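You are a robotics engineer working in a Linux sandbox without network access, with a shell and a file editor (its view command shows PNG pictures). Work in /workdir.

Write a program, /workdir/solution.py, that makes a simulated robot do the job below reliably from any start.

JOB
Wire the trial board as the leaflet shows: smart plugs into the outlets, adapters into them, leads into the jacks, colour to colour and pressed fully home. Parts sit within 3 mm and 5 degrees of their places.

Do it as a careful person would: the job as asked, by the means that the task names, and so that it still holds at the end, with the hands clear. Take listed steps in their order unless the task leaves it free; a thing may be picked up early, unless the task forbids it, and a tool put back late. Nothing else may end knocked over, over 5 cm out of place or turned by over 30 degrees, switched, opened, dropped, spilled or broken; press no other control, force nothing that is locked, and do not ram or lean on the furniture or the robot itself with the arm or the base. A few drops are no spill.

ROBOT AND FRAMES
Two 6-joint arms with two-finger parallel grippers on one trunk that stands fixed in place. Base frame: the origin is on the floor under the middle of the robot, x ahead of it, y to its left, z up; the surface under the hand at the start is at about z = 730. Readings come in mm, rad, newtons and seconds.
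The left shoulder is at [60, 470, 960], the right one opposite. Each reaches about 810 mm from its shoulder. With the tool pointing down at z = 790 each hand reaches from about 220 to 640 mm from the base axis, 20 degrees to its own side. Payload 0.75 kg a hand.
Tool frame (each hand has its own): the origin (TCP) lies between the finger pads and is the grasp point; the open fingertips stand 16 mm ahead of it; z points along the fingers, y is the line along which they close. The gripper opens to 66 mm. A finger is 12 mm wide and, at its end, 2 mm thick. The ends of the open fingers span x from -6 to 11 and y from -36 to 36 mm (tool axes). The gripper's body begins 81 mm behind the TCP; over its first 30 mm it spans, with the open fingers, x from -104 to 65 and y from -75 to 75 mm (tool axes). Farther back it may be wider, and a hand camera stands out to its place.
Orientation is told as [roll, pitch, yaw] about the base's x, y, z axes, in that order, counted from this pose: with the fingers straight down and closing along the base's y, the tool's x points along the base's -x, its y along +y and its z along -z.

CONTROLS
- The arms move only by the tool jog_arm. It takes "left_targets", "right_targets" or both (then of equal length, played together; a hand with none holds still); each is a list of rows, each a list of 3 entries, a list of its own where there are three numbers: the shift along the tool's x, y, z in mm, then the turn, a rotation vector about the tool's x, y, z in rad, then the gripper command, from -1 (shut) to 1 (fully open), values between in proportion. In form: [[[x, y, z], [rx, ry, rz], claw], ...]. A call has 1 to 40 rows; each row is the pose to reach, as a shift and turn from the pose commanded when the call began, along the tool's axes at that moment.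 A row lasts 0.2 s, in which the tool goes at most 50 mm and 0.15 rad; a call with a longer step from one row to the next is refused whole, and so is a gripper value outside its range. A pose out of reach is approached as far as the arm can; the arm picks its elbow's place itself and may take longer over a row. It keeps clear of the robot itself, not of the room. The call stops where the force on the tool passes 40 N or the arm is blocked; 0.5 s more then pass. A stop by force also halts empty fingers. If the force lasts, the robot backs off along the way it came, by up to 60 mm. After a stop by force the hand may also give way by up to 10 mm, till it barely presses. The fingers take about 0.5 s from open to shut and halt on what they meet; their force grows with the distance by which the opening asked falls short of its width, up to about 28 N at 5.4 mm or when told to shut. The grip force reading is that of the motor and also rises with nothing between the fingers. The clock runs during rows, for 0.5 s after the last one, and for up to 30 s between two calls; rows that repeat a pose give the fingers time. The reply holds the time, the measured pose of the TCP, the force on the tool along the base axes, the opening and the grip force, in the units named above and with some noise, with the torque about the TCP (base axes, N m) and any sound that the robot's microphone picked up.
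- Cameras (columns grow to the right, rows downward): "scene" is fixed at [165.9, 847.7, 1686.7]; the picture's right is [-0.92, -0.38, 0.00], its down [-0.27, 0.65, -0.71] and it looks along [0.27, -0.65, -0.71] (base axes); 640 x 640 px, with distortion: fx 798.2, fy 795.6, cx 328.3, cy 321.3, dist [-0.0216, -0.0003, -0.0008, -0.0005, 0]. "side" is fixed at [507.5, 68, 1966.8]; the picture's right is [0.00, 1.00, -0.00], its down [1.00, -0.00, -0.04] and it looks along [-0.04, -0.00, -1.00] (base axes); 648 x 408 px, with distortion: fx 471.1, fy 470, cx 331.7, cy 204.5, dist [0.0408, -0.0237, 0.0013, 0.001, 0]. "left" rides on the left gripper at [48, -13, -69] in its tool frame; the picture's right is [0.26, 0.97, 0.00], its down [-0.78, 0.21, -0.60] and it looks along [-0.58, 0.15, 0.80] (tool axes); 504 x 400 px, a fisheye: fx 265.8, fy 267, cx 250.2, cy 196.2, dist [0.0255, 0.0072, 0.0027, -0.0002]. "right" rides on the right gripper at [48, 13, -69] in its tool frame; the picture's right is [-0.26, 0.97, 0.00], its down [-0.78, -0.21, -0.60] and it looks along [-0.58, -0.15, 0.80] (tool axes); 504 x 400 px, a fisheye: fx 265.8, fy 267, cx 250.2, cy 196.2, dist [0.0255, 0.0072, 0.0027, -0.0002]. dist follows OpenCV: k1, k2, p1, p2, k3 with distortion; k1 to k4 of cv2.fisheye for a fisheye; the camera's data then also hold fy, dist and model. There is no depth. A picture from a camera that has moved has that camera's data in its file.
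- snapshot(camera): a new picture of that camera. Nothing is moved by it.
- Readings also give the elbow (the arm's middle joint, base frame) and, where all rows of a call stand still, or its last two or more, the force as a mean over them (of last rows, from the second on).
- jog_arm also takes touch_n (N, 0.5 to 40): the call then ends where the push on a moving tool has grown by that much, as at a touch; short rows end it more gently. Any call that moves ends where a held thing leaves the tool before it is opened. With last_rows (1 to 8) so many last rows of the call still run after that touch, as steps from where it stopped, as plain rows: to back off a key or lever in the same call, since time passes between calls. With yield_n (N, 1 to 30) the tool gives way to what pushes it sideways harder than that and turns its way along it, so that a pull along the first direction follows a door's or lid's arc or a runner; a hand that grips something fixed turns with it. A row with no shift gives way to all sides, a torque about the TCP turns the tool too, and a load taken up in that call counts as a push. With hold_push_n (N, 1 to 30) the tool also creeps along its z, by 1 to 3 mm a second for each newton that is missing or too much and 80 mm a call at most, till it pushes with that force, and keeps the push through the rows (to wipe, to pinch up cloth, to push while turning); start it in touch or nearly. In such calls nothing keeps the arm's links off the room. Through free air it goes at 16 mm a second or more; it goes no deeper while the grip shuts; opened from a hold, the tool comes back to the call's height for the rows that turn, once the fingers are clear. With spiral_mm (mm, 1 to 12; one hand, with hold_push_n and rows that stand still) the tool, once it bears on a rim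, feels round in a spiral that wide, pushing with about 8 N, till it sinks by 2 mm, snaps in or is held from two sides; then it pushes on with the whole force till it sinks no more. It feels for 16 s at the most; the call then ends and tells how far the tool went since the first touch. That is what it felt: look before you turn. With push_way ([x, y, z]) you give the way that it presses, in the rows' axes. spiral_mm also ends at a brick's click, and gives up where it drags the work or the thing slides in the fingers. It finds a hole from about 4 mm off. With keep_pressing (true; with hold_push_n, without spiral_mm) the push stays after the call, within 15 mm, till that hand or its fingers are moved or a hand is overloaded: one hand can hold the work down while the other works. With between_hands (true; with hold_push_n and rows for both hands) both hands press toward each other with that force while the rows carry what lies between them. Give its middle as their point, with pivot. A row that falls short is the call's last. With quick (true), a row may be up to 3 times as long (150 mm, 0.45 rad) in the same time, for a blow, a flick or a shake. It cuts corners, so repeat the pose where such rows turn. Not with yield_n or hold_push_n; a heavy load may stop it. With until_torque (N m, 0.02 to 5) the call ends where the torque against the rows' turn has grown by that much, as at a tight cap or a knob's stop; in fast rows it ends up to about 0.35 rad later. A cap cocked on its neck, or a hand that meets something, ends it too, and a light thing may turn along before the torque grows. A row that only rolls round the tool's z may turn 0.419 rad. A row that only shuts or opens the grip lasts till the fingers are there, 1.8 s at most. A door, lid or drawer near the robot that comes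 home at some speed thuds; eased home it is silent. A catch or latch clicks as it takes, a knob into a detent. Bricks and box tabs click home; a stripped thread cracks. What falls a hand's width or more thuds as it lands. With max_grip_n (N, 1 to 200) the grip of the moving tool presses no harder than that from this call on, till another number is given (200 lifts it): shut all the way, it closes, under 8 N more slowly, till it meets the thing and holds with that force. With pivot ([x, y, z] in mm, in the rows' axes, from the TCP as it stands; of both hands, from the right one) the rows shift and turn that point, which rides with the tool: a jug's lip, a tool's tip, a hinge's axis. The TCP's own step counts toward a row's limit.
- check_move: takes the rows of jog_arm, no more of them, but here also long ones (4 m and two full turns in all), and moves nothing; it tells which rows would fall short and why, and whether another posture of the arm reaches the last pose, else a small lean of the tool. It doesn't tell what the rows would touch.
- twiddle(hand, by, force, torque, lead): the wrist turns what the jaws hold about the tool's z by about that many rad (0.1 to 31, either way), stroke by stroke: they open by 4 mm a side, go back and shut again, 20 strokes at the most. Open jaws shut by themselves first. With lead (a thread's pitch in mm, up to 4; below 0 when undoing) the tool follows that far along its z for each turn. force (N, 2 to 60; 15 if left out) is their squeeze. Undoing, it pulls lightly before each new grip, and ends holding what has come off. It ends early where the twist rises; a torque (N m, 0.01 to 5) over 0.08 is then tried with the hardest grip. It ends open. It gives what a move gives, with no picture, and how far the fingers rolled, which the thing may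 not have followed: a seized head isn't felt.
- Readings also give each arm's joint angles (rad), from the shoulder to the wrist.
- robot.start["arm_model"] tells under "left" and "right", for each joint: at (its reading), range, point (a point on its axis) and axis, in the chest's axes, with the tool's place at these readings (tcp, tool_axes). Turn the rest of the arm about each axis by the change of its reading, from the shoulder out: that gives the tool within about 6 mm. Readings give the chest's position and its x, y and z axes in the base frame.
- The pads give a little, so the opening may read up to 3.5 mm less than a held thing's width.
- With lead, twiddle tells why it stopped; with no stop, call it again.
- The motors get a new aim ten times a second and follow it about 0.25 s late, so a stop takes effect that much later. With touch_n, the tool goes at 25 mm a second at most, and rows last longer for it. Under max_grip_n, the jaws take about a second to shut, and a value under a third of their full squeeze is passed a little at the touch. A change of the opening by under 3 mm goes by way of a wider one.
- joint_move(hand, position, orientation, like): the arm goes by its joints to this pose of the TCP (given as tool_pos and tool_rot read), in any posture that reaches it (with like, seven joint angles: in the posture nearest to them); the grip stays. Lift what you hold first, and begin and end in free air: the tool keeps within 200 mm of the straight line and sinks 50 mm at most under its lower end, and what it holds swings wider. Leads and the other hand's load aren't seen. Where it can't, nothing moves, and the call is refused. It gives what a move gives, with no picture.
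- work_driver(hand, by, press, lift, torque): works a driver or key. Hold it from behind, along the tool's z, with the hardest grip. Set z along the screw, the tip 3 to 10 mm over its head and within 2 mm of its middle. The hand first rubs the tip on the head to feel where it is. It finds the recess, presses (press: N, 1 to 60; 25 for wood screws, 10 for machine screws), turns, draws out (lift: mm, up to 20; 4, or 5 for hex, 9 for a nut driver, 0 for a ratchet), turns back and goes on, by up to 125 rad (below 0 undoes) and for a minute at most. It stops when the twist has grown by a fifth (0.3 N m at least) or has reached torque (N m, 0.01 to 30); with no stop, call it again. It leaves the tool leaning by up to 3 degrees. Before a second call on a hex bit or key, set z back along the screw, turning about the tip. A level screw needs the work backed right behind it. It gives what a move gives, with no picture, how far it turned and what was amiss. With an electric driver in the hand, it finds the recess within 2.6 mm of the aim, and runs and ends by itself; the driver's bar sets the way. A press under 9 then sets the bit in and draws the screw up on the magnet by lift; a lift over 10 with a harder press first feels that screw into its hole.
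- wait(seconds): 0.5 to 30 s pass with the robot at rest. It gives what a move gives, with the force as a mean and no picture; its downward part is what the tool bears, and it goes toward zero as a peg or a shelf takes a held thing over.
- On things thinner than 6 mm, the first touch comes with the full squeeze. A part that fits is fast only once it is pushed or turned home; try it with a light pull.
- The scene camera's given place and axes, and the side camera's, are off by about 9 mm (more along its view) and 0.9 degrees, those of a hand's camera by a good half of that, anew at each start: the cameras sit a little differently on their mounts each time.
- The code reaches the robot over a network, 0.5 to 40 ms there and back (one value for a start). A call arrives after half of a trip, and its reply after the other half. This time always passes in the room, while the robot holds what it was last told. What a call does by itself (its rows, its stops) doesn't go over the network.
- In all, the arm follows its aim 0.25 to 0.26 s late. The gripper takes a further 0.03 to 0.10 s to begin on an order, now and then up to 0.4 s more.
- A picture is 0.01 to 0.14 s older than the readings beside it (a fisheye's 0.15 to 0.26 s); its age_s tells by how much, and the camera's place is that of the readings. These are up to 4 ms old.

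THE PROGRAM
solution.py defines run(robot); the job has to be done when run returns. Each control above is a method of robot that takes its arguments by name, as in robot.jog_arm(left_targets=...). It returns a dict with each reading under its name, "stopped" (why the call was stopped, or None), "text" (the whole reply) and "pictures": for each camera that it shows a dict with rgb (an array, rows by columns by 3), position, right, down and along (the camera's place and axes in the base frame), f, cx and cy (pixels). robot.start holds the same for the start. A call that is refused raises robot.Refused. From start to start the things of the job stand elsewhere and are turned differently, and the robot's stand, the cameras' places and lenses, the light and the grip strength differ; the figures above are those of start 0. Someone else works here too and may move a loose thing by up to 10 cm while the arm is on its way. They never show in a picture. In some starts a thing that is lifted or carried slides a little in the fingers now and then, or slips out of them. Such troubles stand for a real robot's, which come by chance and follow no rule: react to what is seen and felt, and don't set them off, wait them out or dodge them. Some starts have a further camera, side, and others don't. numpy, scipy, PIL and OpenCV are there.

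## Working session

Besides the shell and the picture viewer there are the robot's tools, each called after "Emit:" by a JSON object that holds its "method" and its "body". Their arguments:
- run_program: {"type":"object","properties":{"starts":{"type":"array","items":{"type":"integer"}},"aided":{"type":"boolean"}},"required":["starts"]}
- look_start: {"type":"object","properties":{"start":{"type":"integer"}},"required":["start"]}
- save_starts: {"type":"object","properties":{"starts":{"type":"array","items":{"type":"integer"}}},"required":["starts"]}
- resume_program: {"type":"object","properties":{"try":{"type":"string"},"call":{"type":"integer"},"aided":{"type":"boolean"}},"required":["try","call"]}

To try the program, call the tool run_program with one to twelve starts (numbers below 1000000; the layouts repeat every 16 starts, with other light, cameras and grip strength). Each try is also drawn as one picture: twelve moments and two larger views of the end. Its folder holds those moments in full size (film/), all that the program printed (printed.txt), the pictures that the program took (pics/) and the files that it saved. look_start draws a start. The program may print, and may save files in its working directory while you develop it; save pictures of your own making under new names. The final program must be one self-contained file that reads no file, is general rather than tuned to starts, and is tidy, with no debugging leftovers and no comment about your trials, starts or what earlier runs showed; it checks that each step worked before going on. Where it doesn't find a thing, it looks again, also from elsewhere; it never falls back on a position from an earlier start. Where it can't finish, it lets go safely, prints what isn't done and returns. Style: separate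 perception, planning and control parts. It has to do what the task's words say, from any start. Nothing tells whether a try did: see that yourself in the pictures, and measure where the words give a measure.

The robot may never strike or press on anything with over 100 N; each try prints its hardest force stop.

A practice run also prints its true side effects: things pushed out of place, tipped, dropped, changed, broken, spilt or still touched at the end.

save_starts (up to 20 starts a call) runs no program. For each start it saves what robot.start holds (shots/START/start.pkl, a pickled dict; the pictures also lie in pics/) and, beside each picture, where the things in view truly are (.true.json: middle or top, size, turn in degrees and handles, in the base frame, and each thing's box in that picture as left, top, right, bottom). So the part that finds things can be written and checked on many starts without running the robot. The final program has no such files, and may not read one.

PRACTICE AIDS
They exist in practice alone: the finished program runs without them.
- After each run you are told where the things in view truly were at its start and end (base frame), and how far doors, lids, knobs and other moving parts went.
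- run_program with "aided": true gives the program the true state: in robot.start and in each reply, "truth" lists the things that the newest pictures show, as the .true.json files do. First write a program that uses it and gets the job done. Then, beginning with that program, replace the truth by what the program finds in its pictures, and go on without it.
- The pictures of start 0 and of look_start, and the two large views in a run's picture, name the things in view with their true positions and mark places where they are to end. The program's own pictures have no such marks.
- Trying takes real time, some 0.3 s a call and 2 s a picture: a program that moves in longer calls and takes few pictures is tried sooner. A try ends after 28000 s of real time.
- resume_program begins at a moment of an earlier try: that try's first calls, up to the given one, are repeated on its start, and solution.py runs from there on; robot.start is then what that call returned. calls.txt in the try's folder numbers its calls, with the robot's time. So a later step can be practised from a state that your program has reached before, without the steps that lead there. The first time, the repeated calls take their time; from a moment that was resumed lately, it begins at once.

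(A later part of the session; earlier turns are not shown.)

```bash
cd /workdir && cat src/a_geometry.py src/b_shapes.py src/c_models.py
```

```text
from functools import lru_cache

import numpy as np
import cv2
from scipy.spatial import ConvexHull
from scipy.spatial.transform import Rotation

# =============================================================================
# Geometry (mm, rad; poses are 4x4 matrices)
# =============================================================================

DEG = np.pi / 180
EX, EY, EZ = np.eye(3)
TOOL_DOWN = np.diag([-1.0, 1.0, -1.0])


def pose(rot=None, pos=(0, 0, 0)):
    T = np.eye(4)
    if rot is not None:
        T[:3, :3] = rot
    T[:3, 3] = pos
    return T


def shift(x=0.0, y=0.0, z=0.0):
    return pose(None, (x, y, z))


def rot_exp(vector):
    return cv2.Rodrigues(np.asarray(vector, float))[0]


def rot_log(rot):
    return Rotation.from_matrix(rot).as_rotvec()


def turn(axis, angle):
    return pose(rot_exp(axis * angle))


def inv(T):
    """Inverse of a pose, or of each of many."""
    out = np.array(T, float)
    out[..., :3, :3] = np.swapaxes(T[..., :3, :3], -1, -2)
    out[..., :3, 3] = -(out[..., :3, :3] @ T[..., :3, 3:])[..., 0]
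    return out


def apply(T, points):
    return np.asarray(points, float) @ T[:3, :3].T + T[:3, 3]


def twist_pose(twist):
    """Pose from [shift, rotation vector]."""
    return pose(rot_exp(twist[3:]), twist[:3])


def pose_twist(T):
    return np.r_[T[:3, 3], rot_log(T[:3, :3])]


def heading(T):
    return np.arctan2(T[1, 0], T[0, 0])


def wrap(angle):
    return (angle + np.pi) % (2 * np.pi) - np.pi


def norm(v):
    return np.linalg.norm(v, axis=-1)


def dot(a, b):
    return (a * b).sum(-1)


def unit(v):
    return v / np.maximum(norm(v), 1e-12)[..., None]


def blend(A, B, share):
    """Pose that lies the given share of the way from A to B."""
    return A @ twist_pose(share * pose_twist(inv(A) @ B))


def separation(A, B):
    """Distance and angle between two poses."""
    twist = pose_twist(inv(A) @ B)
    return norm(twist[:3]), norm(twist[3:])


class Lens:
    """Maps points in a camera's own axes to pixels and back."""

    def __init__(self, picture):
        self.focal = np.array([picture["f"], picture.get("fy", picture["f"])], float)
        self.centre = np.array([picture["cx"], picture["cy"]], float)
        self.dist = np.asarray(picture.get("dist", np.zeros(5)), float)
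        self.fisheye = picture.get("model") == "fisheye"
        self.height, self.width = picture["rgb"].shape[:2]

    def project(self, points):
        x, y, z = points[..., 0], points[..., 1], points[..., 2]
        k = self.dist
        if self.fisheye:
            r = np.maximum(np.hypot(x, y), 1e-9)
            angle = np.arctan2(r, z)
            a2 = np.minimum(angle * angle, 2.5)
            gain = angle * (1 + a2 * (k[0] + a2 * (k[1] + a2 * (k[2] + a2 * k[3])))) / r
            u, v = x * gain, y * gain
        else:
            z = np.maximum(z, 1e-3)
            x, y = x / z, y / z
            r2 = np.minimum(x * x + y * y, 1.5)
            gain = 1 + r2 * (k[0] + r2 * (k[1] + r2 * k[4]))
            u = x * gain + 2 * k[2] * x * y + k[3] * (r2 + 2 * x * x)
            v = y * gain + 2 * k[3] * x * y + k[2] * (r2 + 2 * y * y)
        return np.stack([u, v], -1) * self.focal + self.centre

    def rays(self, pixels):
        goal = (np.asarray(pixels, float) - self.centre) / self.focal
        guess = goal.copy()
        for _ in range(8):
            r = np.maximum(norm(guess), 1e-9)[..., None]
            if self.fisheye:
                ray = np.concatenate([guess / r * np.sin(r), np.cos(r)], -1)
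            else:
                ray = np.concatenate([guess, np.ones_like(r)], -1)
            guess = guess + goal - (self.project(ray) - self.centre) / self.focal
        return unit(ray)

    def coarse_rays(self):
        """Rays through every fourth pixel."""
        u, v = np.meshgrid(np.arange(1.5, self.width, 4), np.arange(1.5, self.height, 4))
        return self.rays(np.stack([u, v], -1))

    def contains(self, pixels, margin=0):
        u, v = pixels[..., 0], pixels[..., 1]
        return (u >= margin) & (u <= self.width - 1 - margin) & (v >= margin) & (v <= self.height - 1 - margin)


def told_camera_pose(picture):
    axes = np.column_stack([picture["right"], picture["down"], picture["along"]])
    return pose(Rotation.from_matrix(axes).as_matrix(), picture["position"])


def read_tool_pose(reply, hand):
    rot = Rotation.from_euler("xyz", reply[hand + "_tool_rot"]).as_matrix()
    return pose(rot @ TOOL_DOWN, reply[hand + "_tool_pos"])


class Trouble(Exception):
    """A step did not work out; the caller decides whether to try again."""


class Blocked(Trouble):
    """The robot stopped a move."""


# =============================================================================
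# Shapes: every thing is a set of convex solids with a material each
# =============================================================================

COLOURS = ("blue", "red", "green")

# Colour of a face that is turned upward, as a multiple of the table's grey.
LOOKS = {
    "table": (0.88, 0.88, 0.88), "white": (1.39, 1.37, 1.33), "grey": (1.1, 1.1, 1.12),
    "slate": (0.5, 0.5, 0.52), "black": (0.26, 0.25, 0.25), "hole": (0.25, 0.25, 0.25),
    "finger": (0.3, 0.3, 0.3), "metal": (0.9, 0.9, 0.9), "wood": (1.16, 1.01, 0.8),
    "brown": (0.55, 0.43, 0.34), "red": (1.1, 0.33, 0.3), "green": (0.42, 0.78, 0.42),
    "blue": (0.38, 0.56, 0.96), "button": (1.05, 1.08, 1.12),
}
MATERIALS = list(LOOKS)
LOOK_TABLE = np.array([LOOKS[m] for m in MATERIALS])
# Materials that can be told from the table by a single pixel.
TELLING = COLOURS + ("white", "black", "hole", "wood", "brown")


class Solid:
    """Convex hull of some corners; 'lines' are the edges worth matching in a picture."""

    def __init__(self, corners, material, lines=(), decal=False):
        self.corners = np.asarray(corners, float)
        self.material = MATERIALS.index(material)
        self.lines = list(lines)
        self.decal = decal
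        planes = ConvexHull(self.corners).equations
        self.planes = planes[np.sort(np.unique(np.round(planes, 4) + 0.0, axis=0, return_index=True)[1])]


def loft(first, second, material, rims=(0, 1), sides=True, decal=False):
    """Solid between two outlines of equally many points."""
    lines = list(zip(first, second)) if sides else []
    for rim in rims:
        outline = (first, second)[rim]
        lines += list(zip(outline, np.roll(outline, 1, 0)))
    return Solid(np.r_[first, second], material, lines, decal)


def rectangle(xs, ys, z, radius=0.0):
    points = []
    for k, (x, y) in enumerate(((xs[1] - radius, ys[1] - radius), (xs[0] + radius, ys[1] - radius),
                                (xs[0] + radius, ys[0] + radius), (xs[1] - radius, ys[0] + radius))):
        for angle in (k + np.linspace(0, 1, 4 if radius else 1)) * np.pi / 2:
            points.append((x + radius * np.cos(angle), y + radius * np.sin(angle), z))
    return np.array(points)


def circle(x, y, z, radius, count=10):
    """Outline of a circle that stands square to the x axis."""
    angles = np.arange(count) * 2 * np.pi / count
    return np.column_stack([np.full(count, x), y + radius * np.cos(angles), z + radius * np.sin(angles)])


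def span(middle, half):
    return middle - half, middle + half


def block(xs, ys, zs, material, radius=0.0, rims=(0, 1), sides=True):
    return loft(rectangle(xs, ys, zs[0], radius), rectangle(xs, ys, zs[1], radius), material, rims, sides)


def decal(xs, ys, z, material, radius=0.0):
    return loft(rectangle(xs, ys, z - 0.1, radius), rectangle(xs, ys, z + 0.05, radius), material, (1,), False, True)


class Shape:
    """A rigid thing: casts rays and offers sample points along its edges."""

    def __init__(self, solids, spacing=2.0):
        self.solids = solids
        self.planes = np.concatenate([s.planes for s in solids]).astype(np.float32)
        counts = [len(s.planes) for s in solids]
        self.first_plane = np.r_[0, np.cumsum(counts)[:-1]]
        self.plane_owner = np.repeat(np.arange(len(solids)), counts)
        self.materials = np.array([s.material for s in solids])
        self.corners = np.concatenate([s.corners for s in solids])
        self.low, self.high = self.corners.min(0), self.corners.max(0)
        self.middle = (self.low + self.high) / 2
        self.radius = norm(self.corners - self.middle).max()
        points, steps, owners = [np.zeros((0, 3))], [np.zeros((0, 3))], []
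        for index, solid in enumerate(solids):
            for start, end in solid.lines:
                start, end = np.asarray(start, float), np.asarray(end, float)
                count = max(1, int(round(norm(end - start) / spacing)))
                points.append(start + (np.arange(count)[:, None] + 0.5) / count * (end - start))
                steps.append(np.tile((end - start) / count, (count, 1)))
                owners += [index] * count
        self.edge_points, self.edge_steps = np.concatenate(points), np.concatenate(steps)
        self.edge_owner = np.array(owners, int)
        self._skin = None

    def skin(self):
        """Sample points on the outer faces: places, normals, areas and materials."""
        if self._skin is None:
            random = np.random.default_rng(1)
            parts = []
            for solid in self.solids:
                if MATERIALS[solid.material] not in TELLING:
                    continue
                hull = ConvexHull(solid.corners)
                triangles = solid.corners[hull.simplices]
                areas = norm(np.cross(triangles[:, 1] - triangles[:, 0], triangles[:, 2] - triangles[:, 0]))
                count = int(np.clip(hull.area ** 0.5 * 1.2, 8, 110))
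                chosen = np.searchsorted(np.cumsum(areas) / areas.sum(), (np.arange(count) + 0.5) / count)
                places = (random.dirichlet((1, 1, 1), count)[:, :, None] * triangles[chosen]).sum(1)
                normals = hull.equations[chosen, :3]
                bare = self.clearance(places + 0.02 * normals) > 0
                parts.append((places[bare], normals[bare], np.full(bare.sum(), hull.area / count),
                              np.full(bare.sum(), solid.material)))
            self._skin = [np.concatenate(column) for column in zip(*parts)]
        return self._skin

    def cast(self, origin, rays):
        """For each ray: distance (inf for a miss), the solid that it meets and the normal there."""
        depth = np.full(len(rays), np.inf)
        solid = np.zeros(len(rays), int)
        normal = np.zeros((len(rays), 3))
        to_middle = self.middle - origin
        near = np.flatnonzero(to_middle @ to_middle - np.maximum(rays @ to_middle, 0) ** 2 < self.radius ** 2)
        if len(near):
            slope = self.planes[:, :3] @ rays[near].T.astype(np.float32)
            slope[np.abs(slope) < 1e-9] = 1e-9
            at = -(self.planes[:, :3] @ origin.astype(np.float32) + self.planes[:, 3])[:, None] / slope
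            entries = np.where(slope < 0, at, -np.inf)
            enter = np.maximum.reduceat(entries, self.first_plane)
            leave = np.minimum.reduceat(np.where(slope > 0, at, np.inf), self.first_plane)
            enter[(enter > leave) | (enter <= 0)] = np.inf
            solid[near] = first = enter.argmin(0)
            depth[near] = enter.min(0)
            entries[self.plane_owner[:, None] != first] = -np.inf
            normal[near] = self.planes[entries.argmax(0), :3]
        return depth, solid, normal

    def clearance(self, points):
        """Lower bound of each point's distance from the shape; below zero inside it."""
        heights = self.planes[:, :3] @ points.T.astype(np.float32) + self.planes[:, 3:]
        return np.maximum.reduceat(heights, self.first_plane).min(0)


# =============================================================================
# Models of the things. Blades point down and barrel tips along +x; a plug's
# origin is where it bears on its socket, and a socket's origin is that point too.
# =============================================================================

TABLE_Z = 730.0
OUTLETS = {colour: shift(0, y, 39.0) for colour, y in zip(("blue", "red", "green"), (-65, 0, 65))}
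JACKS = {colour: shift(-4.75, y, 41.3) for colour, y in zip(("blue", "green", "red"), (-124, -174, -224))}


def slots(x, y, z):
    return [decal(span(x, 4.5), span(y - 6.35, 2.2), z, "hole"), decal(span(x, 5.3), span(y + 6.35, 2.2), z, "hole")]


def board_shape():
    """The board, about the point of the table that lies under its middle outlet."""
    solids = [block((-50, 59.3), (-264.7, 109.5), (0, 11.4), "wood"),
              block(span(0, 35.2), span(0, 96.5), (11.4, 17.9), "slate", 3, rims=(0,)),
              block((7.3, 51.8), (-247.4, -100.7), (11.4, 60.3), "grey", rims=(1,))]
    for colour in COLOURS:
        _, y, z = OUTLETS[colour][:3, 3]
        solids += [block(span(0, 33.9), span(y, 29.8), (17.9, z), "white", 2.7, rims=(1,)),
                   decal((-46.9, -37.3), span(y, 24), 11.4, colour)] + slots(0, y, z)
        x, y, z = JACKS[colour][:3, 3]
        solids += [block((x, 7.3), span(y, 15.55), span(41.2, 15.45), colour),
                   loft(circle(x + 0.1, y, z, 4.1), circle(x - 0.05, y, z, 4.1), "hole", (1,), False, True)]
    return Shape(solids, 2.5)


def blades():
    return [block(span(0, 3.2), span(y, 0.75), (-16, 0), "metal", rims=(), sides=False) for y in (-6.35, 6.35)]


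def banded_case(xs, half_width, levels, radius, proud, material, colour):
    """A rounded case with a coloured band that stands a little proud of it."""
    ys, wider = span(0, half_width), (-proud, proud)
    return [block(xs, ys, (0, levels[0]), material, radius, rims=(0,)),
            block(np.add(xs, wider), np.add(ys, wider), levels[:2], colour, radius + proud),
            block(xs, ys, levels[1:], material, radius, rims=(1,))]


def smart_plug_solids(colour):
    return (banded_case((-35.7, 25.6), 17.75, (4.2, 29.4, 36.3), 3.9, 0.2, "white", colour) + slots(0, 0, 36.3)
            + [decal((-31.7, -23.5), span(0, 9), 36.3, "button", 2)] + blades())


def adapter_solids(colour):
    return (banded_case((-34, 20), 14.9, (4.6, 27, 32), 2.5, 0.4, "black", colour)
            + [decal((-28.8, 7.7), span(0, 12), 32, colour),
               loft(circle(-34.4, 0, 19, 4.1), circle(-45, 0, 19, 2.2), "black", (0,))] + blades())


def barrel_plug_solids(colour):
    return [block((-28, 0), span(0, 6.4), span(0, 6.4), colour),
            loft(circle(-28, 0, 0, 4), circle(-38, 0, 0, 2.5), colour, (1,)),
            loft(circle(0, 0, 0, 2.75), circle(10, 0, 0, 2.75), "metal", (1,))]


class Kind:
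    """One sort of plug.

    case: its box without prongs; way, prong: direction and length of the push into its socket;
    downs: the directions, in its own axes, that point down when it lies on the table;
    pinches: closing axes, each with the point that comes to 'pad' in the tool's axes;
    holder: the block that it stands in.
    """

    def __init__(self, name, solids, case, way, prong, downs, pinches, pad, holder=None):
        self.name, self.way, self.prong, self.pinches = name, way, prong, pinches
        self.shapes = {colour: Shape(solids(colour), 1.5) for colour in COLOURS}
        self.pad = np.array(pad, float)
        self.case = np.array(case, float).T
        self.middle = self.case.mean(0)
        self.bulk = np.array([self.shapes["red"].low, self.shapes["red"].high])
        self.holder = holder and Shape([block(*holder, (-21, 0), "brown", rims=(), sides=False)])
        self.on_table = [self.resting(unit(np.array(down, float))) for down in downs]
        self.in_holder = [shift(-self.middle[0], 0, TABLE_Z + 21)] if holder else []

    def resting(self, down):
        """Pose on the table with the case's middle over the base frame's origin."""
        axis = np.cross(down, -EZ) if abs(down[2]) < 0.999 else EY
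        T = turn(unit(axis), np.arccos(-down[2])) @ shift(*-self.middle)
        return shift(z=TABLE_Z - apply(T, self.shapes["red"].corners)[:, 2].min()) @ T


SMART_PLUG = Kind("smart plug", smart_plug_solids, ((-36, 26), (-18, 18), (0, 36.3)), -EZ, 16,
                  [(16, 0, -22), (-16, 0, -32), EY, -EY, EZ, EX, -EX],
                  [(EY, (0, 0, 18)), (EY, (-20, 0, 20)), (EZ, (-17, 0, 18))], (3, 0, 8), (span(0, 45), span(0, 35)))
ADAPTER = Kind("adapter", adapter_solids, ((-34.4, 20.4), (-15.3, 15.3), (0, 32)), -EZ, 16,
               [(16, 0, -16.5), (-16, 0, -30.5), EY, -EY, EZ, EX],
               [(EY, (0, 0, 16)), (EY, (-12, 0, 18)), (EY, (-24, 0, 20)), (EZ, (-17, 0, 16))],
               (3, 0, 8), (span(0, 30), span(0, 42)))
BARREL_PLUG = Kind("barrel plug", barrel_plug_solids, ((-28, 0), (-6.4, 6.4), (-6.4, 6.4)), EX, 10,
                   [-EZ], [(EY, (-15, 0, 0.5))], (3, 0, 12.5))
KINDS = (SMART_PLUG, ADAPTER, BARREL_PLUG)


def finger_solids(side, gap):
    """One finger in the tool's axes: a wedge, its knuckle and its root."""
    def place(points):
        return (np.array(points, float) + (0, gap / 2, 0)) * (1, side, 1)

    tip = place([(8.2, 0, 18), (-0.8, 0, 18), (8.2, 1, 18), (-0.8, 1, 18)])
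    heel = place([(19.4, 4.7, -35), (-25.8, 6.2, -49.4), (19.4, 21.7, -35), (-25.8, 24, -49.4)])
    root = place([(x, y, -55) for x in (-24.3, 19.3) for y in (6.6, 24.3)])
    lines = [(tip[0], tip[1]), (tip[1], 0.2 * tip[1] + 0.8 * heel[1]), (tip[2], 0.1 * tip[2] + 0.9 * heel[2])]
    angles = np.arange(12) * np.pi / 6
    knuckle = [place([(19.7 + 9.5 * np.cos(a), y, -46 + 9.5 * np.sin(a)) for a in angles]) for y in (5.5, 24)]
    return [Solid(np.r_[tip, heel, root], "finger", lines), loft(*knuckle, "finger", (), False),
            Solid(place([(x, y, z) for x in (-20.3, 19.3) for y in (6.6, 24.5) for z in (-81, -55)]), "finger")]


@lru_cache(maxsize=None)
def fingers_shape(gap):
    return Shape(finger_solids(1, gap) + finger_solids(-1, gap), 1.0)


BOARD = board_shape()
BOARD_BOXES = np.array([[(-50, -265, 0), (60, 110, 11.5)], [(-35, -96.5, 0), (35, 96.5, 39)],
                        [(7, -248, 0), (52, -100, 60.5)], [(-5, -240, 25), (8, -108, 57)]])
HANGING_LEAD = np.array([(-110, -12, -75), (-45, 12, 20)])
```

```bash
cd /workdir && cat src/d_vision.py src/e_kinematics.py
```

```text
# =============================================================================
# Perception: matching shapes to pictures
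# =============================================================================

UNKNOWN = MATERIALS.index("table")
LOOK_SPREAD = np.array([0.42, 0.09, 0.09])
USUAL_GLARE = 0.35  # pixels by which a bright face seems to reach into a black one


def look_features(rgb):
    """Log brightness and two chromas of colours that are given relative to the table's grey."""
    total = rgb.sum(-1) + 0.15
    return np.stack([np.log(total / 3.15), (rgb[..., 0] - rgb[..., 1]) / total,
                     (rgb[..., 2] - (rgb[..., 0] + rgb[..., 1]) / 2) / total], -1)


class Photo:
    """A picture with its colours scaled so that the table reads (1, 1, 1)."""

    def __init__(self, picture, glare=USUAL_GLARE):
        self.lens = Lens(picture)
        self.glare = glare
        rgb = np.asarray(picture["rgb"], np.float32)
        some = cv2.blur(rgb, (5, 5))[::4, ::4].reshape(-1, 3)
        level = some.mean(1)
        plain = (some.max(1) - some.min(1) < 0.22 * level) & (level > 0.5 * np.percentile(level, 85))
        grey = np.median(some[plain], 0) if plain.sum() > 50 else np.full(3, np.median(level))
        self.grey = np.maximum(grey, 10)
        self.ceiling = 255 / self.grey
        self.rgb = cv2.GaussianBlur(rgb / self.grey, (0, 0), 0.6)
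        self.hidden = np.zeros(rgb.shape[:2], bool)
        self._evidence = None

    def evidence(self):
        """For each material and pixel, from -1 to 1: how much the pixel speaks for that material."""
        if self._evidence is None:
            def ramp(value, low, high):
                return np.clip((value - low) / (high - low), 0, 1)

            r, g, b = np.moveaxis(self.rgb, -1, 0)
            top = self.rgb.max(-1) + 0.06
            level = self.rgb.mean(-1)
            shares = {"red": ramp((r - np.maximum(g, b)) / top, 0.3, 0.45),
                      "green": ramp((g - np.maximum(r, b)) / top, 0.12, 0.26),
                      "blue": ramp((b - np.maximum(r, g)) / top, 0.15, 0.28)}
            coloured = np.max(list(shares.values()), 0)
            warm = ramp((r - b) / top, 0.08, 0.2) * (1 - coloured)
            plain = 1 - np.maximum(coloured, warm)
            maps = {colour: 2 * share - 1 for colour, share in shares.items()}
            bright = np.maximum(ramp(level, 1.08, 1.25), 0.4 * ramp(level / self.ceiling.mean(), 0.95, 0.99))
            maps["white"] = 0.5 * (plain * (ramp(level, 0.3, 0.55) + bright) - 1)
            maps["black"] = 0.5 * (2 * (1 - coloured) * (1 - 0.5 * warm) * ramp(level, 0.5, 0.3) - 1)
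            maps["hole"] = 2 * ramp(level, 0.7, 0.3) - 1
            maps["wood"] = 0.2 * (2 * warm * ramp(level, 0.25, 0.4) - 1)
            maps["brown"] = 0.3 * (2 * warm * ramp(level, 0.85, 0.65) - 1)
            self._evidence = np.zeros((len(MATERIALS),) + level.shape, np.float32)
            for name, value in maps.items():
                self._evidence[MATERIALS.index(name)] = value * ~self.hidden
        return self._evidence

    def covered(self, camera, bodies):
        """The pixels that these bodies cover, with a little to spare."""
        rays = self.lens.coarse_rays()
        depth = cast_scene(bodies, camera[:3, 3], rays.reshape(-1, 3) @ camera[:3, :3].T)[0]
        covered = cv2.dilate(np.isfinite(depth).reshape(rays.shape[:2]).astype(np.uint8), np.ones((3, 3)))
        return cv2.resize(covered, self.hidden.shape[::-1], interpolation=cv2.INTER_NEAREST) > 0

    def hide(self, camera, bodies):
        """Marks the pixels that these bodies cover as telling nothing."""
        self.hidden |= self.covered(camera, bodies)
        self._evidence = None

    def sample(self, pixels):
        pixels = np.asarray(pixels, np.float32)
        flat = pixels.reshape(len(pixels), -1, 2)
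        colours = cv2.remap(self.rgb, flat[..., 0], flat[..., 1], cv2.INTER_CUBIC, borderMode=cv2.BORDER_REPLICATE)
        return np.maximum(colours, 0).reshape(pixels.shape[:-1] + (3,))

    def expected(self, material, upward):
        shade = 0.68 + 0.32 * np.clip(upward, -0.5, 1)
        return look_features(np.minimum(LOOK_TABLE[material] * shade[..., None], self.ceiling))


def cast_scene(bodies, origin, rays):
    """First hit of each ray among (shape, pose) bodies: distance, body, solid, material, normal's z."""
    count = len(rays)
    depth, body, solid = np.full(count, np.inf), np.full(count, -1), np.zeros(count, int)
    material, upward = np.full(count, UNKNOWN), np.ones(count)
    for index, (shape, T) in enumerate(bodies):
        d, s, n = shape.cast(apply(inv(T), origin), rays @ T[:3, :3])
        hit = d < depth
        depth[hit], body[hit], solid[hit] = d[hit], index, s[hit]
        material[hit], upward[hit] = shape.materials[s[hit]], n[hit] @ T[2, :3]
    return depth, body, solid, material, upward


class Outline:
    """The edge points of one body that a picture should show, with the looks on either side of them."""

    def __init__(self, photo, camera, bodies, index):
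        shape, T = bodies[index]
        self.photo = photo
        lens = photo.lens
        view = inv(camera) @ T
        points = apply(view, shape.edge_points)
        steps = shape.edge_steps @ view[:3, :3].T
        pixels = lens.project(points)
        length = norm(lens.project(points + steps) - pixels)
        stride = np.clip(np.floor(2.0 / np.maximum(length, 1e-3)), 1, 4)
        keep = np.flatnonzero(lens.contains(pixels, 5) & (points[:, 2] > 0.3 * norm(points))
                              & (length > 0.1) & (np.arange(len(points)) % stride == 0))
        ray = unit(points[keep])
        across = unit(np.cross(steps[keep], ray)) / lens.focal[0]
        offsets = np.array([-2.2, -0.4, 0.4, 2.2])
        rays = unit(ray + offsets[:, None, None] * across).reshape(-1, 3) @ camera[:3, :3].T
        depth, body, solid, material, upward = (a.reshape(4, -1) for a in cast_scene(bodies, camera[:3, 3], rays))
        looks = photo.expected(material, upward)
        own = (body[1:3] == index) & (solid[1:3] == shape.edge_owner[keep])
        in_sight = own.any(0) & (depth[1:3].max(0) > 0.995 * norm(points[keep]) - 0.5)
        contrast = norm((looks[2] - looks[1]) / LOOK_SPREAD)
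        crowding = np.maximum(norm((looks[0] - looks[1]) / LOOK_SPREAD), norm((looks[3] - looks[2]) / LOOK_SPREAD))
        finger = material == MATERIALS.index("finger")
        masked = finger.any(0) & (shape.materials[0] != MATERIALS.index("finger"))
        good = in_sight & (contrast > 0.55) & (crowding < 0.6 * contrast) & ~masked
        keep = keep[good]
        self.points, self.steps = shape.edge_points[keep], shape.edge_steps[keep]
        self.sample_index = keep
        self.looks = looks[1:3, good]
        self.known = material[1:3, good] != UNKNOWN
        self.materials = material[1:3, good]
        self.upward = upward[1:3, good]
        crease = (material[1] == material[2])[good]
        self.weight = np.minimum(length[keep] * stride[keep] / 3, 1) * np.where(crease, 0.25, 1)
        self.weight *= np.clip(contrast[good] / 2, 0.3, 1)

    def __len__(self):
        return len(self.points)

    def search(self, view, reach):
        """Scores each place across each edge, up to 'reach' pixels off, as being that edge."""
        lens = self.photo.lens
        pixels = lens.project(apply(view, self.points))
        along = unit(lens.project(apply(view, self.points + 0.01 * self.steps)) - pixels)
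        self.origin, self.normal = pixels, np.column_stack([along[:, 1], -along[:, 0]])
        offsets = np.arange(-reach - 2, reach + 2.01, 0.5)
        places = pixels[:, None] + offsets[:, None] * self.normal[:, None]
        colours = (self.photo.sample(places - 0.7 * along[:, None]) + self.photo.sample(places + 0.7 * along[:, None])) / 2
        slope = norm(colours[:, 5:-3] - colours[:, 3:-5])
        sides = look_features(colours[:, :-8]), look_features(colours[:, 8:])
        score = np.ones_like(slope)
        for seen, wanted, known in zip(sides, self.looks, self.known):
            tint = wanted[:, None] * (0, 1, 1)
            paling = np.clip(dot(wanted[:, None] - seen, tint) / (dot(tint, tint) + 1e-6), -0.2, 0.4)
            misfit = (((seen + paling[..., None] * tint - wanted[:, None]) / LOOK_SPREAD) ** 2).sum(-1)
            score *= np.maximum(1 / (1 + misfit / 6) ** 2, np.where(known, 0.0, 0.4)[:, None])
        change = (sides[1] - sides[0]) / LOOK_SPREAD
        wanted = ((self.looks[1] - self.looks[0]) / LOOK_SPREAD)[:, None]
        agreement = (change * unit(wanted)).sum(-1)
        score *= np.clip(agreement / np.clip(0.4 * norm(wanted), 0.3, 2.0), 0, 1)
        before, here, after = slope[:, :-2], slope[:, 1:-1], slope[:, 2:]
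        peak = (here >= before) & (here > after) & lens.contains(places[:, 5:-5], 2)
        levels = colours[:, 1:-9].mean(-1), colours[:, 9:-1].mean(-1)
        self.brightening = (levels[1] - levels[0]) / (levels[1] + levels[0] + 0.05)
        summit = np.clip(0.25 * (after - before) / np.maximum(2 * here - before - after, 1e-6), -0.25, 0.25)
        self.offsets = offsets[5:-5] + summit + self.photo.glare * self.brightening
        self.scores = score[:, 1:-1] * peak * np.clip(here / np.maximum(slope.max(1, keepdims=True), 1e-6) * 3, 0, 1)

    def linearise(self, view):
        """How far each edge has moved across itself since the search, and its change with the body's twist."""
        lens = self.photo.lens
        points = apply(view, self.points)
        pixels = lens.project(points)
        moved = ((pixels - self.origin) * self.normal).sum(1)
        pull = np.column_stack([((lens.project(points + 0.01 * axis) - pixels) * self.normal).sum(1) / 0.01
                                for axis in view[:3, :3].T])
        return moved, np.column_stack([pull, np.cross(self.points, pull)])

    def match(self, moved, width):
        """Soft choice of the edge found near each expected one: the gap to it and the trust in it."""
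        gaps = self.offsets - moved[:, None]
        trust = self.scores / (1 + (gaps / width) ** 2) ** 2
        self.best = np.arange(len(gaps)), trust.argmax(1)
        return gaps[self.best], trust[self.best]


def support(photo, camera, shape, poses, only=None):
    """For many poses of a shape, or of only one material of it: the evidence and the area, in pixels."""
    points, normals, areas, materials = shape.skin()
    if only is not None:
        areas = areas * (materials == MATERIALS.index(only))
    evidence, lens = photo.evidence(), photo.lens
    scores, sizes = [], []
    for first in range(0, len(poses), 500):
        views = (inv(camera) @ poses[first:first + 500]).astype(np.float32)
        turned = views[:, :3, :3].transpose(0, 2, 1)
        places = points.astype(np.float32) @ turned + views[:, None, :3, 3]
        facing = -((normals.astype(np.float32) @ turned) * places).sum(-1)
        pixels = lens.project(places)
        inside = lens.contains(pixels) & (places[..., 2] > 0)
        size = np.maximum(facing, 0) * inside * areas * lens.focal[0] ** 2 / np.maximum(norm(places), 20) ** 3
        u, v = np.moveaxis(np.rint(np.where(inside[..., None], pixels, 0)).astype(int), -1, 0)
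        scores.append((size * evidence[materials, v, u]).sum(1))
        sizes.append((size * ~photo.hidden[v, u]).sum(1))
    return np.concatenate(scores), np.concatenate(sizes)


def twist_poses(twists):
    poses = np.tile(np.eye(4), (len(twists), 1, 1))
    poses[:, :3, :3], poses[:, :3, 3] = Rotation.from_rotvec(twists[:, 3:]).as_matrix(), twists[:, :3]
    return poses


def spread(shifts, turns):
    """Covariance of a twist, from its deviations in mm and degrees."""
    return np.diag(np.r_[np.broadcast_to(shifts, 3), np.broadcast_to(turns, 3) * DEG] ** 2)


def adjoint(T):
    """Carries a twist from the axes of T to the axes that T is given in."""
    A = np.zeros((6, 6))
    A[:3, :3] = A[3:, 3:] = T[:3, :3]
    A[:3, 3:] = np.cross(T[:3, 3], T[:3, :3].T).T
    return A


def carry_spread(covariance, source, target):
    """Covariance of a twist in the axes of 'source', restated in the axes of 'target'."""
    A = adjoint(inv(target) @ source)
    return A @ covariance @ A.T


def coarse_fit(photo, camera, shape, guess, covariance, draws=600, rounds=6):
    """Random search around a guess for the pose with the most evidence."""
    random = np.random.default_rng(2)
    root = np.linalg.cholesky(covariance + 1e-12 * np.eye(6))
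    mean, scatter = np.zeros(6), 1.5 * np.eye(6)
    for _ in range(rounds):
        draw = mean + random.standard_normal((draws, 6)) @ np.linalg.cholesky(scatter).T
        score, size = support(photo, camera, shape, guess @ twist_poses(draw @ root.T))
        best = draw[np.argsort(0.004 * size.mean() * (draw ** 2).sum(1) - score)[:max(12, draws // 25)]]
        mean, scatter = best.mean(0), np.cov(best.T) + 0.08 * scatter
    return guess @ twist_pose(root @ mean)


class Fit:
    """Pose of one body that puts its edges on those of a picture, given a guess and its covariance."""

    EDGE_ERROR = 0.8

    def __init__(self, photo, camera, bodies, index, covariance, start=None, reaches=(9, 4, 3)):
        shape, guess = bodies[index]
        bodies = list(bodies)
        prior = np.linalg.inv(covariance)
        T = guess if start is None else start
        self.quality, self.count, self.information = 0.0, 0.0, np.zeros((6, 6))
        for reach in reaches:
            bodies[index] = (shape, T)
            self.outline = outline = Outline(photo, camera, bodies, index)
            if len(outline) < 8:
                break
            outline.search(inv(camera) @ T, reach)
            for width in np.array([0.6, 0.45, 0.3, 0.25]) * reach:
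                moved, slopes = outline.linearise(inv(camera) @ T)
                gaps, trust = outline.match(moved, width)
                weight = outline.weight * trust / self.EDGE_ERROR ** 2
                self.information = slopes.T @ (weight[:, None] * slopes)
                pull = slopes.T @ (weight * gaps) - prior @ pose_twist(inv(guess) @ T)
                T = T @ twist_pose(np.linalg.solve(self.information + prior, pull))
            trust = outline.match(outline.linearise(inv(camera) @ T)[0], 2.0)[1]
            self.count = outline.weight.sum()
            self.quality = (outline.weight * np.minimum(trust / 0.3, 1)).sum() / self.count
        self.pose, self.view = T, inv(camera) @ T
        self.covariance = np.linalg.inv(self.information + prior)
        offset = pose_twist(inv(guess) @ T)
        self.surprise = offset @ prior @ offset

    def glare(self):
        """The camera's glare that would fit this picture best, and the weight of that estimate."""
        outline = self.outline
        moved, slopes = outline.linearise(self.view)
        gaps, trust = outline.match(moved, 1.0)
        slopes = np.column_stack([slopes, -outline.brightening[outline.best]])
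        weight = outline.weight * trust / self.EDGE_ERROR ** 2
        covariance = np.linalg.inv(slopes.T @ (weight[:, None] * slopes) + 1e-3 * np.eye(7))
        return outline.photo.glare + covariance[6] @ slopes.T @ (weight * gaps), 1 / covariance[6, 6]


# =============================================================================
# Perception: where the hands truly are
# =============================================================================

HANDS = ("left", "right")


class Linkage:
    """Kinematics of one arm, from the robot's own description; works on one posture or on many.

    The angles are those of waist, shoulder, elbow, forearm roll, wrist bend and wrist roll.
    """

    def __init__(self, start, hand):
        model = start["arm_model"][hand]
        joints = [i for i, (low, high) in enumerate(model["range"]) if high > low]
        chest = np.asarray(start["chest position"], float)
        points = np.asarray(model["point"], float)[joints] + chest
        tool_axes = Rotation.from_matrix(np.array(model["tool_axes"], float).T).as_matrix()
        tool = pose(tool_axes, np.asarray(model["tcp"], float) + chest)
        self.shoulder = points[1]
        self.upper_arm, self.forearm = norm(points[2] - points[1]), norm(points[4] - points[2])
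        self.hand_length = norm(tool[:3, 3] - points[4])
        home = self.solve(tool)
        signs = np.sign(dot(self.chain(home)[2], np.asarray(model["axis"], float)[joints]))
        travel = (np.asarray(model["range"], float) - np.asarray(model["at"], float)[:, None])[joints]
        self.limits = np.sort(home[:, None] + signs[:, None] * travel).T

    def chain(self, angles):
        """Tool pose, and each joint's point and axis."""
        waist, lean, elbow, roll, bend, spin = (angles[..., i, None] for i in range(6))
        out, side = np.cos(waist) * EX + np.sin(waist) * EY, np.cos(waist) * EY - np.sin(waist) * EX
        fore = np.sin(lean + elbow) * out + np.cos(lean + elbow) * EZ
        hinge = np.cos(roll) * side + np.sin(roll) * np.cross(fore, side)
        z = np.cos(bend) * fore + np.sin(bend) * np.cross(hinge, fore)
        y = np.cos(spin) * hinge + np.sin(spin) * np.cross(z, hinge)
        shoulder = self.shoulder + 0 * out
        elbow_point = shoulder + self.upper_arm * (np.sin(lean) * out + np.cos(lean) * EZ)
        wrist = elbow_point + self.forearm * fore
        T = np.zeros(angles.shape[:-1] + (4, 4))
        T[..., :3, :] = np.stack([np.cross(y, z), y, z, wrist + self.hand_length * z], -1)
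        T[..., 3, 3] = 1
        return (T, np.stack([shoulder, shoulder, elbow_point, wrist, wrist, wrist], -2),
                np.stack([EZ + 0 * out, side, side, fore, hinge, z], -2))

    def forward(self, angles):
        return self.chain(angles)[0]

    def jacobian(self, angles):
        """The tool's twist, in its own axes, for a turn of each joint."""
        T, points, axes = self.chain(angles)
        return np.hstack([np.cross(axes, T[:3, 3] - points) @ T[:3, :3], axes @ T[:3, :3]]).T

    def to_wrist(self, T):
        return T[..., :3, 3] - self.hand_length * T[..., :3, 2] - self.shoulder

    def spare_reach(self, T):
        return self.upper_arm + self.forearm - norm(self.to_wrist(T))

    def solve(self, T):
        """Angles for a pose; for one out of reach, those of the stretched arm."""
        a, b, wrist = self.upper_arm, self.forearm, self.to_wrist(T)
        distance = np.clip(norm(wrist), 50, a + b)
        waist = np.arctan2(wrist[..., 1], wrist[..., 0])
        lean = (np.arctan2(norm(wrist[..., :2]), wrist[..., 2])
                - np.arccos(np.clip((a * a + distance ** 2 - b * b) / (2 * a * distance), -1, 1)))
        elbow = np.arccos(np.clip((distance ** 2 - a * a - b * b) / (2 * a * b), -1, 1))
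        angles = np.stack([waist, lean, elbow] + [0 * waist] * 3, -1)
        axes = self.chain(angles)[2]
        side, fore, y, z = axes[..., 1, :], axes[..., 3, :], T[..., :3, 1], T[..., :3, 2]
        roll = np.arctan2(dot(z, side), dot(z, np.cross(side, fore)))
        hinge = np.cos(roll)[..., None] * side + np.sin(roll)[..., None] * np.cross(fore, side)
        angles[..., 3], angles[..., 4] = roll, np.arccos(np.clip(dot(z, fore), -1, 1))
        angles[..., 5] = np.arctan2(dot(y, np.cross(z, hinge)), dot(y, hinge))
        return angles

    def loads(self, angles):
        """Rough torque (N m) of the arm's own weight on each joint."""
        T, points, axes = self.chain(angles)
        elbow, wrist = points[..., 2, :], points[..., 4, :]
        torque = 0
        for joints, middle in ((2, (self.shoulder + elbow) / 2), (3, (elbow + wrist) / 2),
                               (6, 0.6 * wrist + 0.4 * T[..., :3, 3])):
            torque += dot(np.cross(middle[..., None, :] - points, -0.008 * EZ), axes) * (np.arange(6) < joints)
        return torque


class ArmModel:
    """Turns read angles into the true pose of the tool: joint offsets, sag under load and a tool offset."""

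    DOUBT = np.r_[np.array([1.5, 1.5, 2, 2, 2, 3]) * DEG, 1e-6, 0.003, 0.004, 0.01, 0.01, 1e-6, 2, 2, 2, np.full(3, 0.7 * DEG)]

    def __init__(self, start, hand):
        self.linkage = Linkage(start, hand)
        self.errors = np.zeros(len(self.DOUBT))

    def bent(self, angles):
        return angles + self.errors[:6] + self.errors[6:12] * self.linkage.loads(angles)

    def tool(self, angles):
        return self.linkage.forward(self.bent(angles)) @ twist_pose(self.errors[12:])

    def angles(self, tool):
        true = self.linkage.solve(tool @ inv(twist_pose(self.errors[12:])))
        rough = true - self.errors[:6]
        return rough - self.errors[6:12] * self.linkage.loads(rough)

    def slopes(self, angles):
        """The tool's twist for a change of each error."""
        jacobian = self.linkage.jacobian(self.bent(angles))
        return np.hstack([jacobian, jacobian * self.linkage.loads(angles), np.eye(6)])


class Calibration:
    """Both arms' errors and the board's place on the table, from all sightings of the board."""

    UNMODELLED = spread(0.6, 0.2)
    SIZE = len(ArmModel.DOUBT)
    PLANAR = [0, 1, 5]

    def __init__(self, start):
        self.arms = {hand: ArmModel(start, hand) for hand in HANDS}
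        self.board = None
        self.sightings = []
        self.prior = 1 / np.r_[ArmModel.DOUBT, ArmModel.DOUBT, 200, 200, 1] ** 2
        self.covariance = np.diag(1 / self.prior)

    def block(self, hand):
        first = HANDS.index(hand) * self.SIZE
        return slice(first, first + self.SIZE)

    def slopes(self, hand, angles, tool):
        """Change of the board's pose as this tool should see it, for each unknown."""
        slopes = np.zeros((6, len(self.prior)))
        slopes[:, self.block(hand)] = -adjoint(inv(self.board) @ tool) @ self.arms[hand].slopes(angles)
        slopes[:, -3:] = np.eye(6)[:, self.PLANAR]
        return slopes

    def tool_doubt(self, hand, angles):
        slopes, block = self.arms[hand].slopes(angles), self.block(hand)
        return slopes @ self.covariance[block, block] @ slopes.T + self.UNMODELLED

    def board_doubt(self, hand, angles):
        tool = self.arms[hand].tool(angles)
        slopes = self.slopes(hand, angles, tool)
        return slopes @ self.covariance @ slopes.T + carry_spread(self.UNMODELLED, tool, self.board)

    def add(self, hand, angles, seen, covariance):
        """Takes in the board's pose as seen from the tool at these angles."""
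        if self.board is None:
            T = self.arms[hand].tool(angles) @ seen
            self.board = shift(T[0, 3], T[1, 3], TABLE_Z) @ turn(EZ, heading(T))
        weight = np.linalg.inv(covariance + carry_spread(self.UNMODELLED, np.eye(4), seen))
        self.sightings = self.sightings[:16] + self.sightings[16:][-24:] + [(hand, angles, seen, weight)]
        for _ in range(3 if len(self.sightings) < 12 else 1):
            self.improve()

    def improve(self):
        values = np.r_[self.arms["left"].errors, self.arms["right"].errors, 0, 0, 0]
        normal, pull = np.diag(self.prior), -self.prior * values
        for hand, angles, seen, weight in self.sightings:
            tool = self.arms[hand].tool(angles)
            miss, slopes = pose_twist(inv(self.board) @ tool @ seen), self.slopes(hand, angles, tool)
            weight = weight * min(1.0, 5 / np.sqrt(miss @ weight @ miss + 1e-9))
            normal += slopes.T @ weight @ slopes
            pull += slopes.T @ weight @ miss
        self.covariance = np.linalg.inv(normal)
        step = self.covariance @ pull
        for hand in HANDS:
            self.arms[hand].errors += step[self.block(hand)]
        self.board = self.board @ shift(*step[-3:-1]) @ turn(EZ, step[-1])
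```

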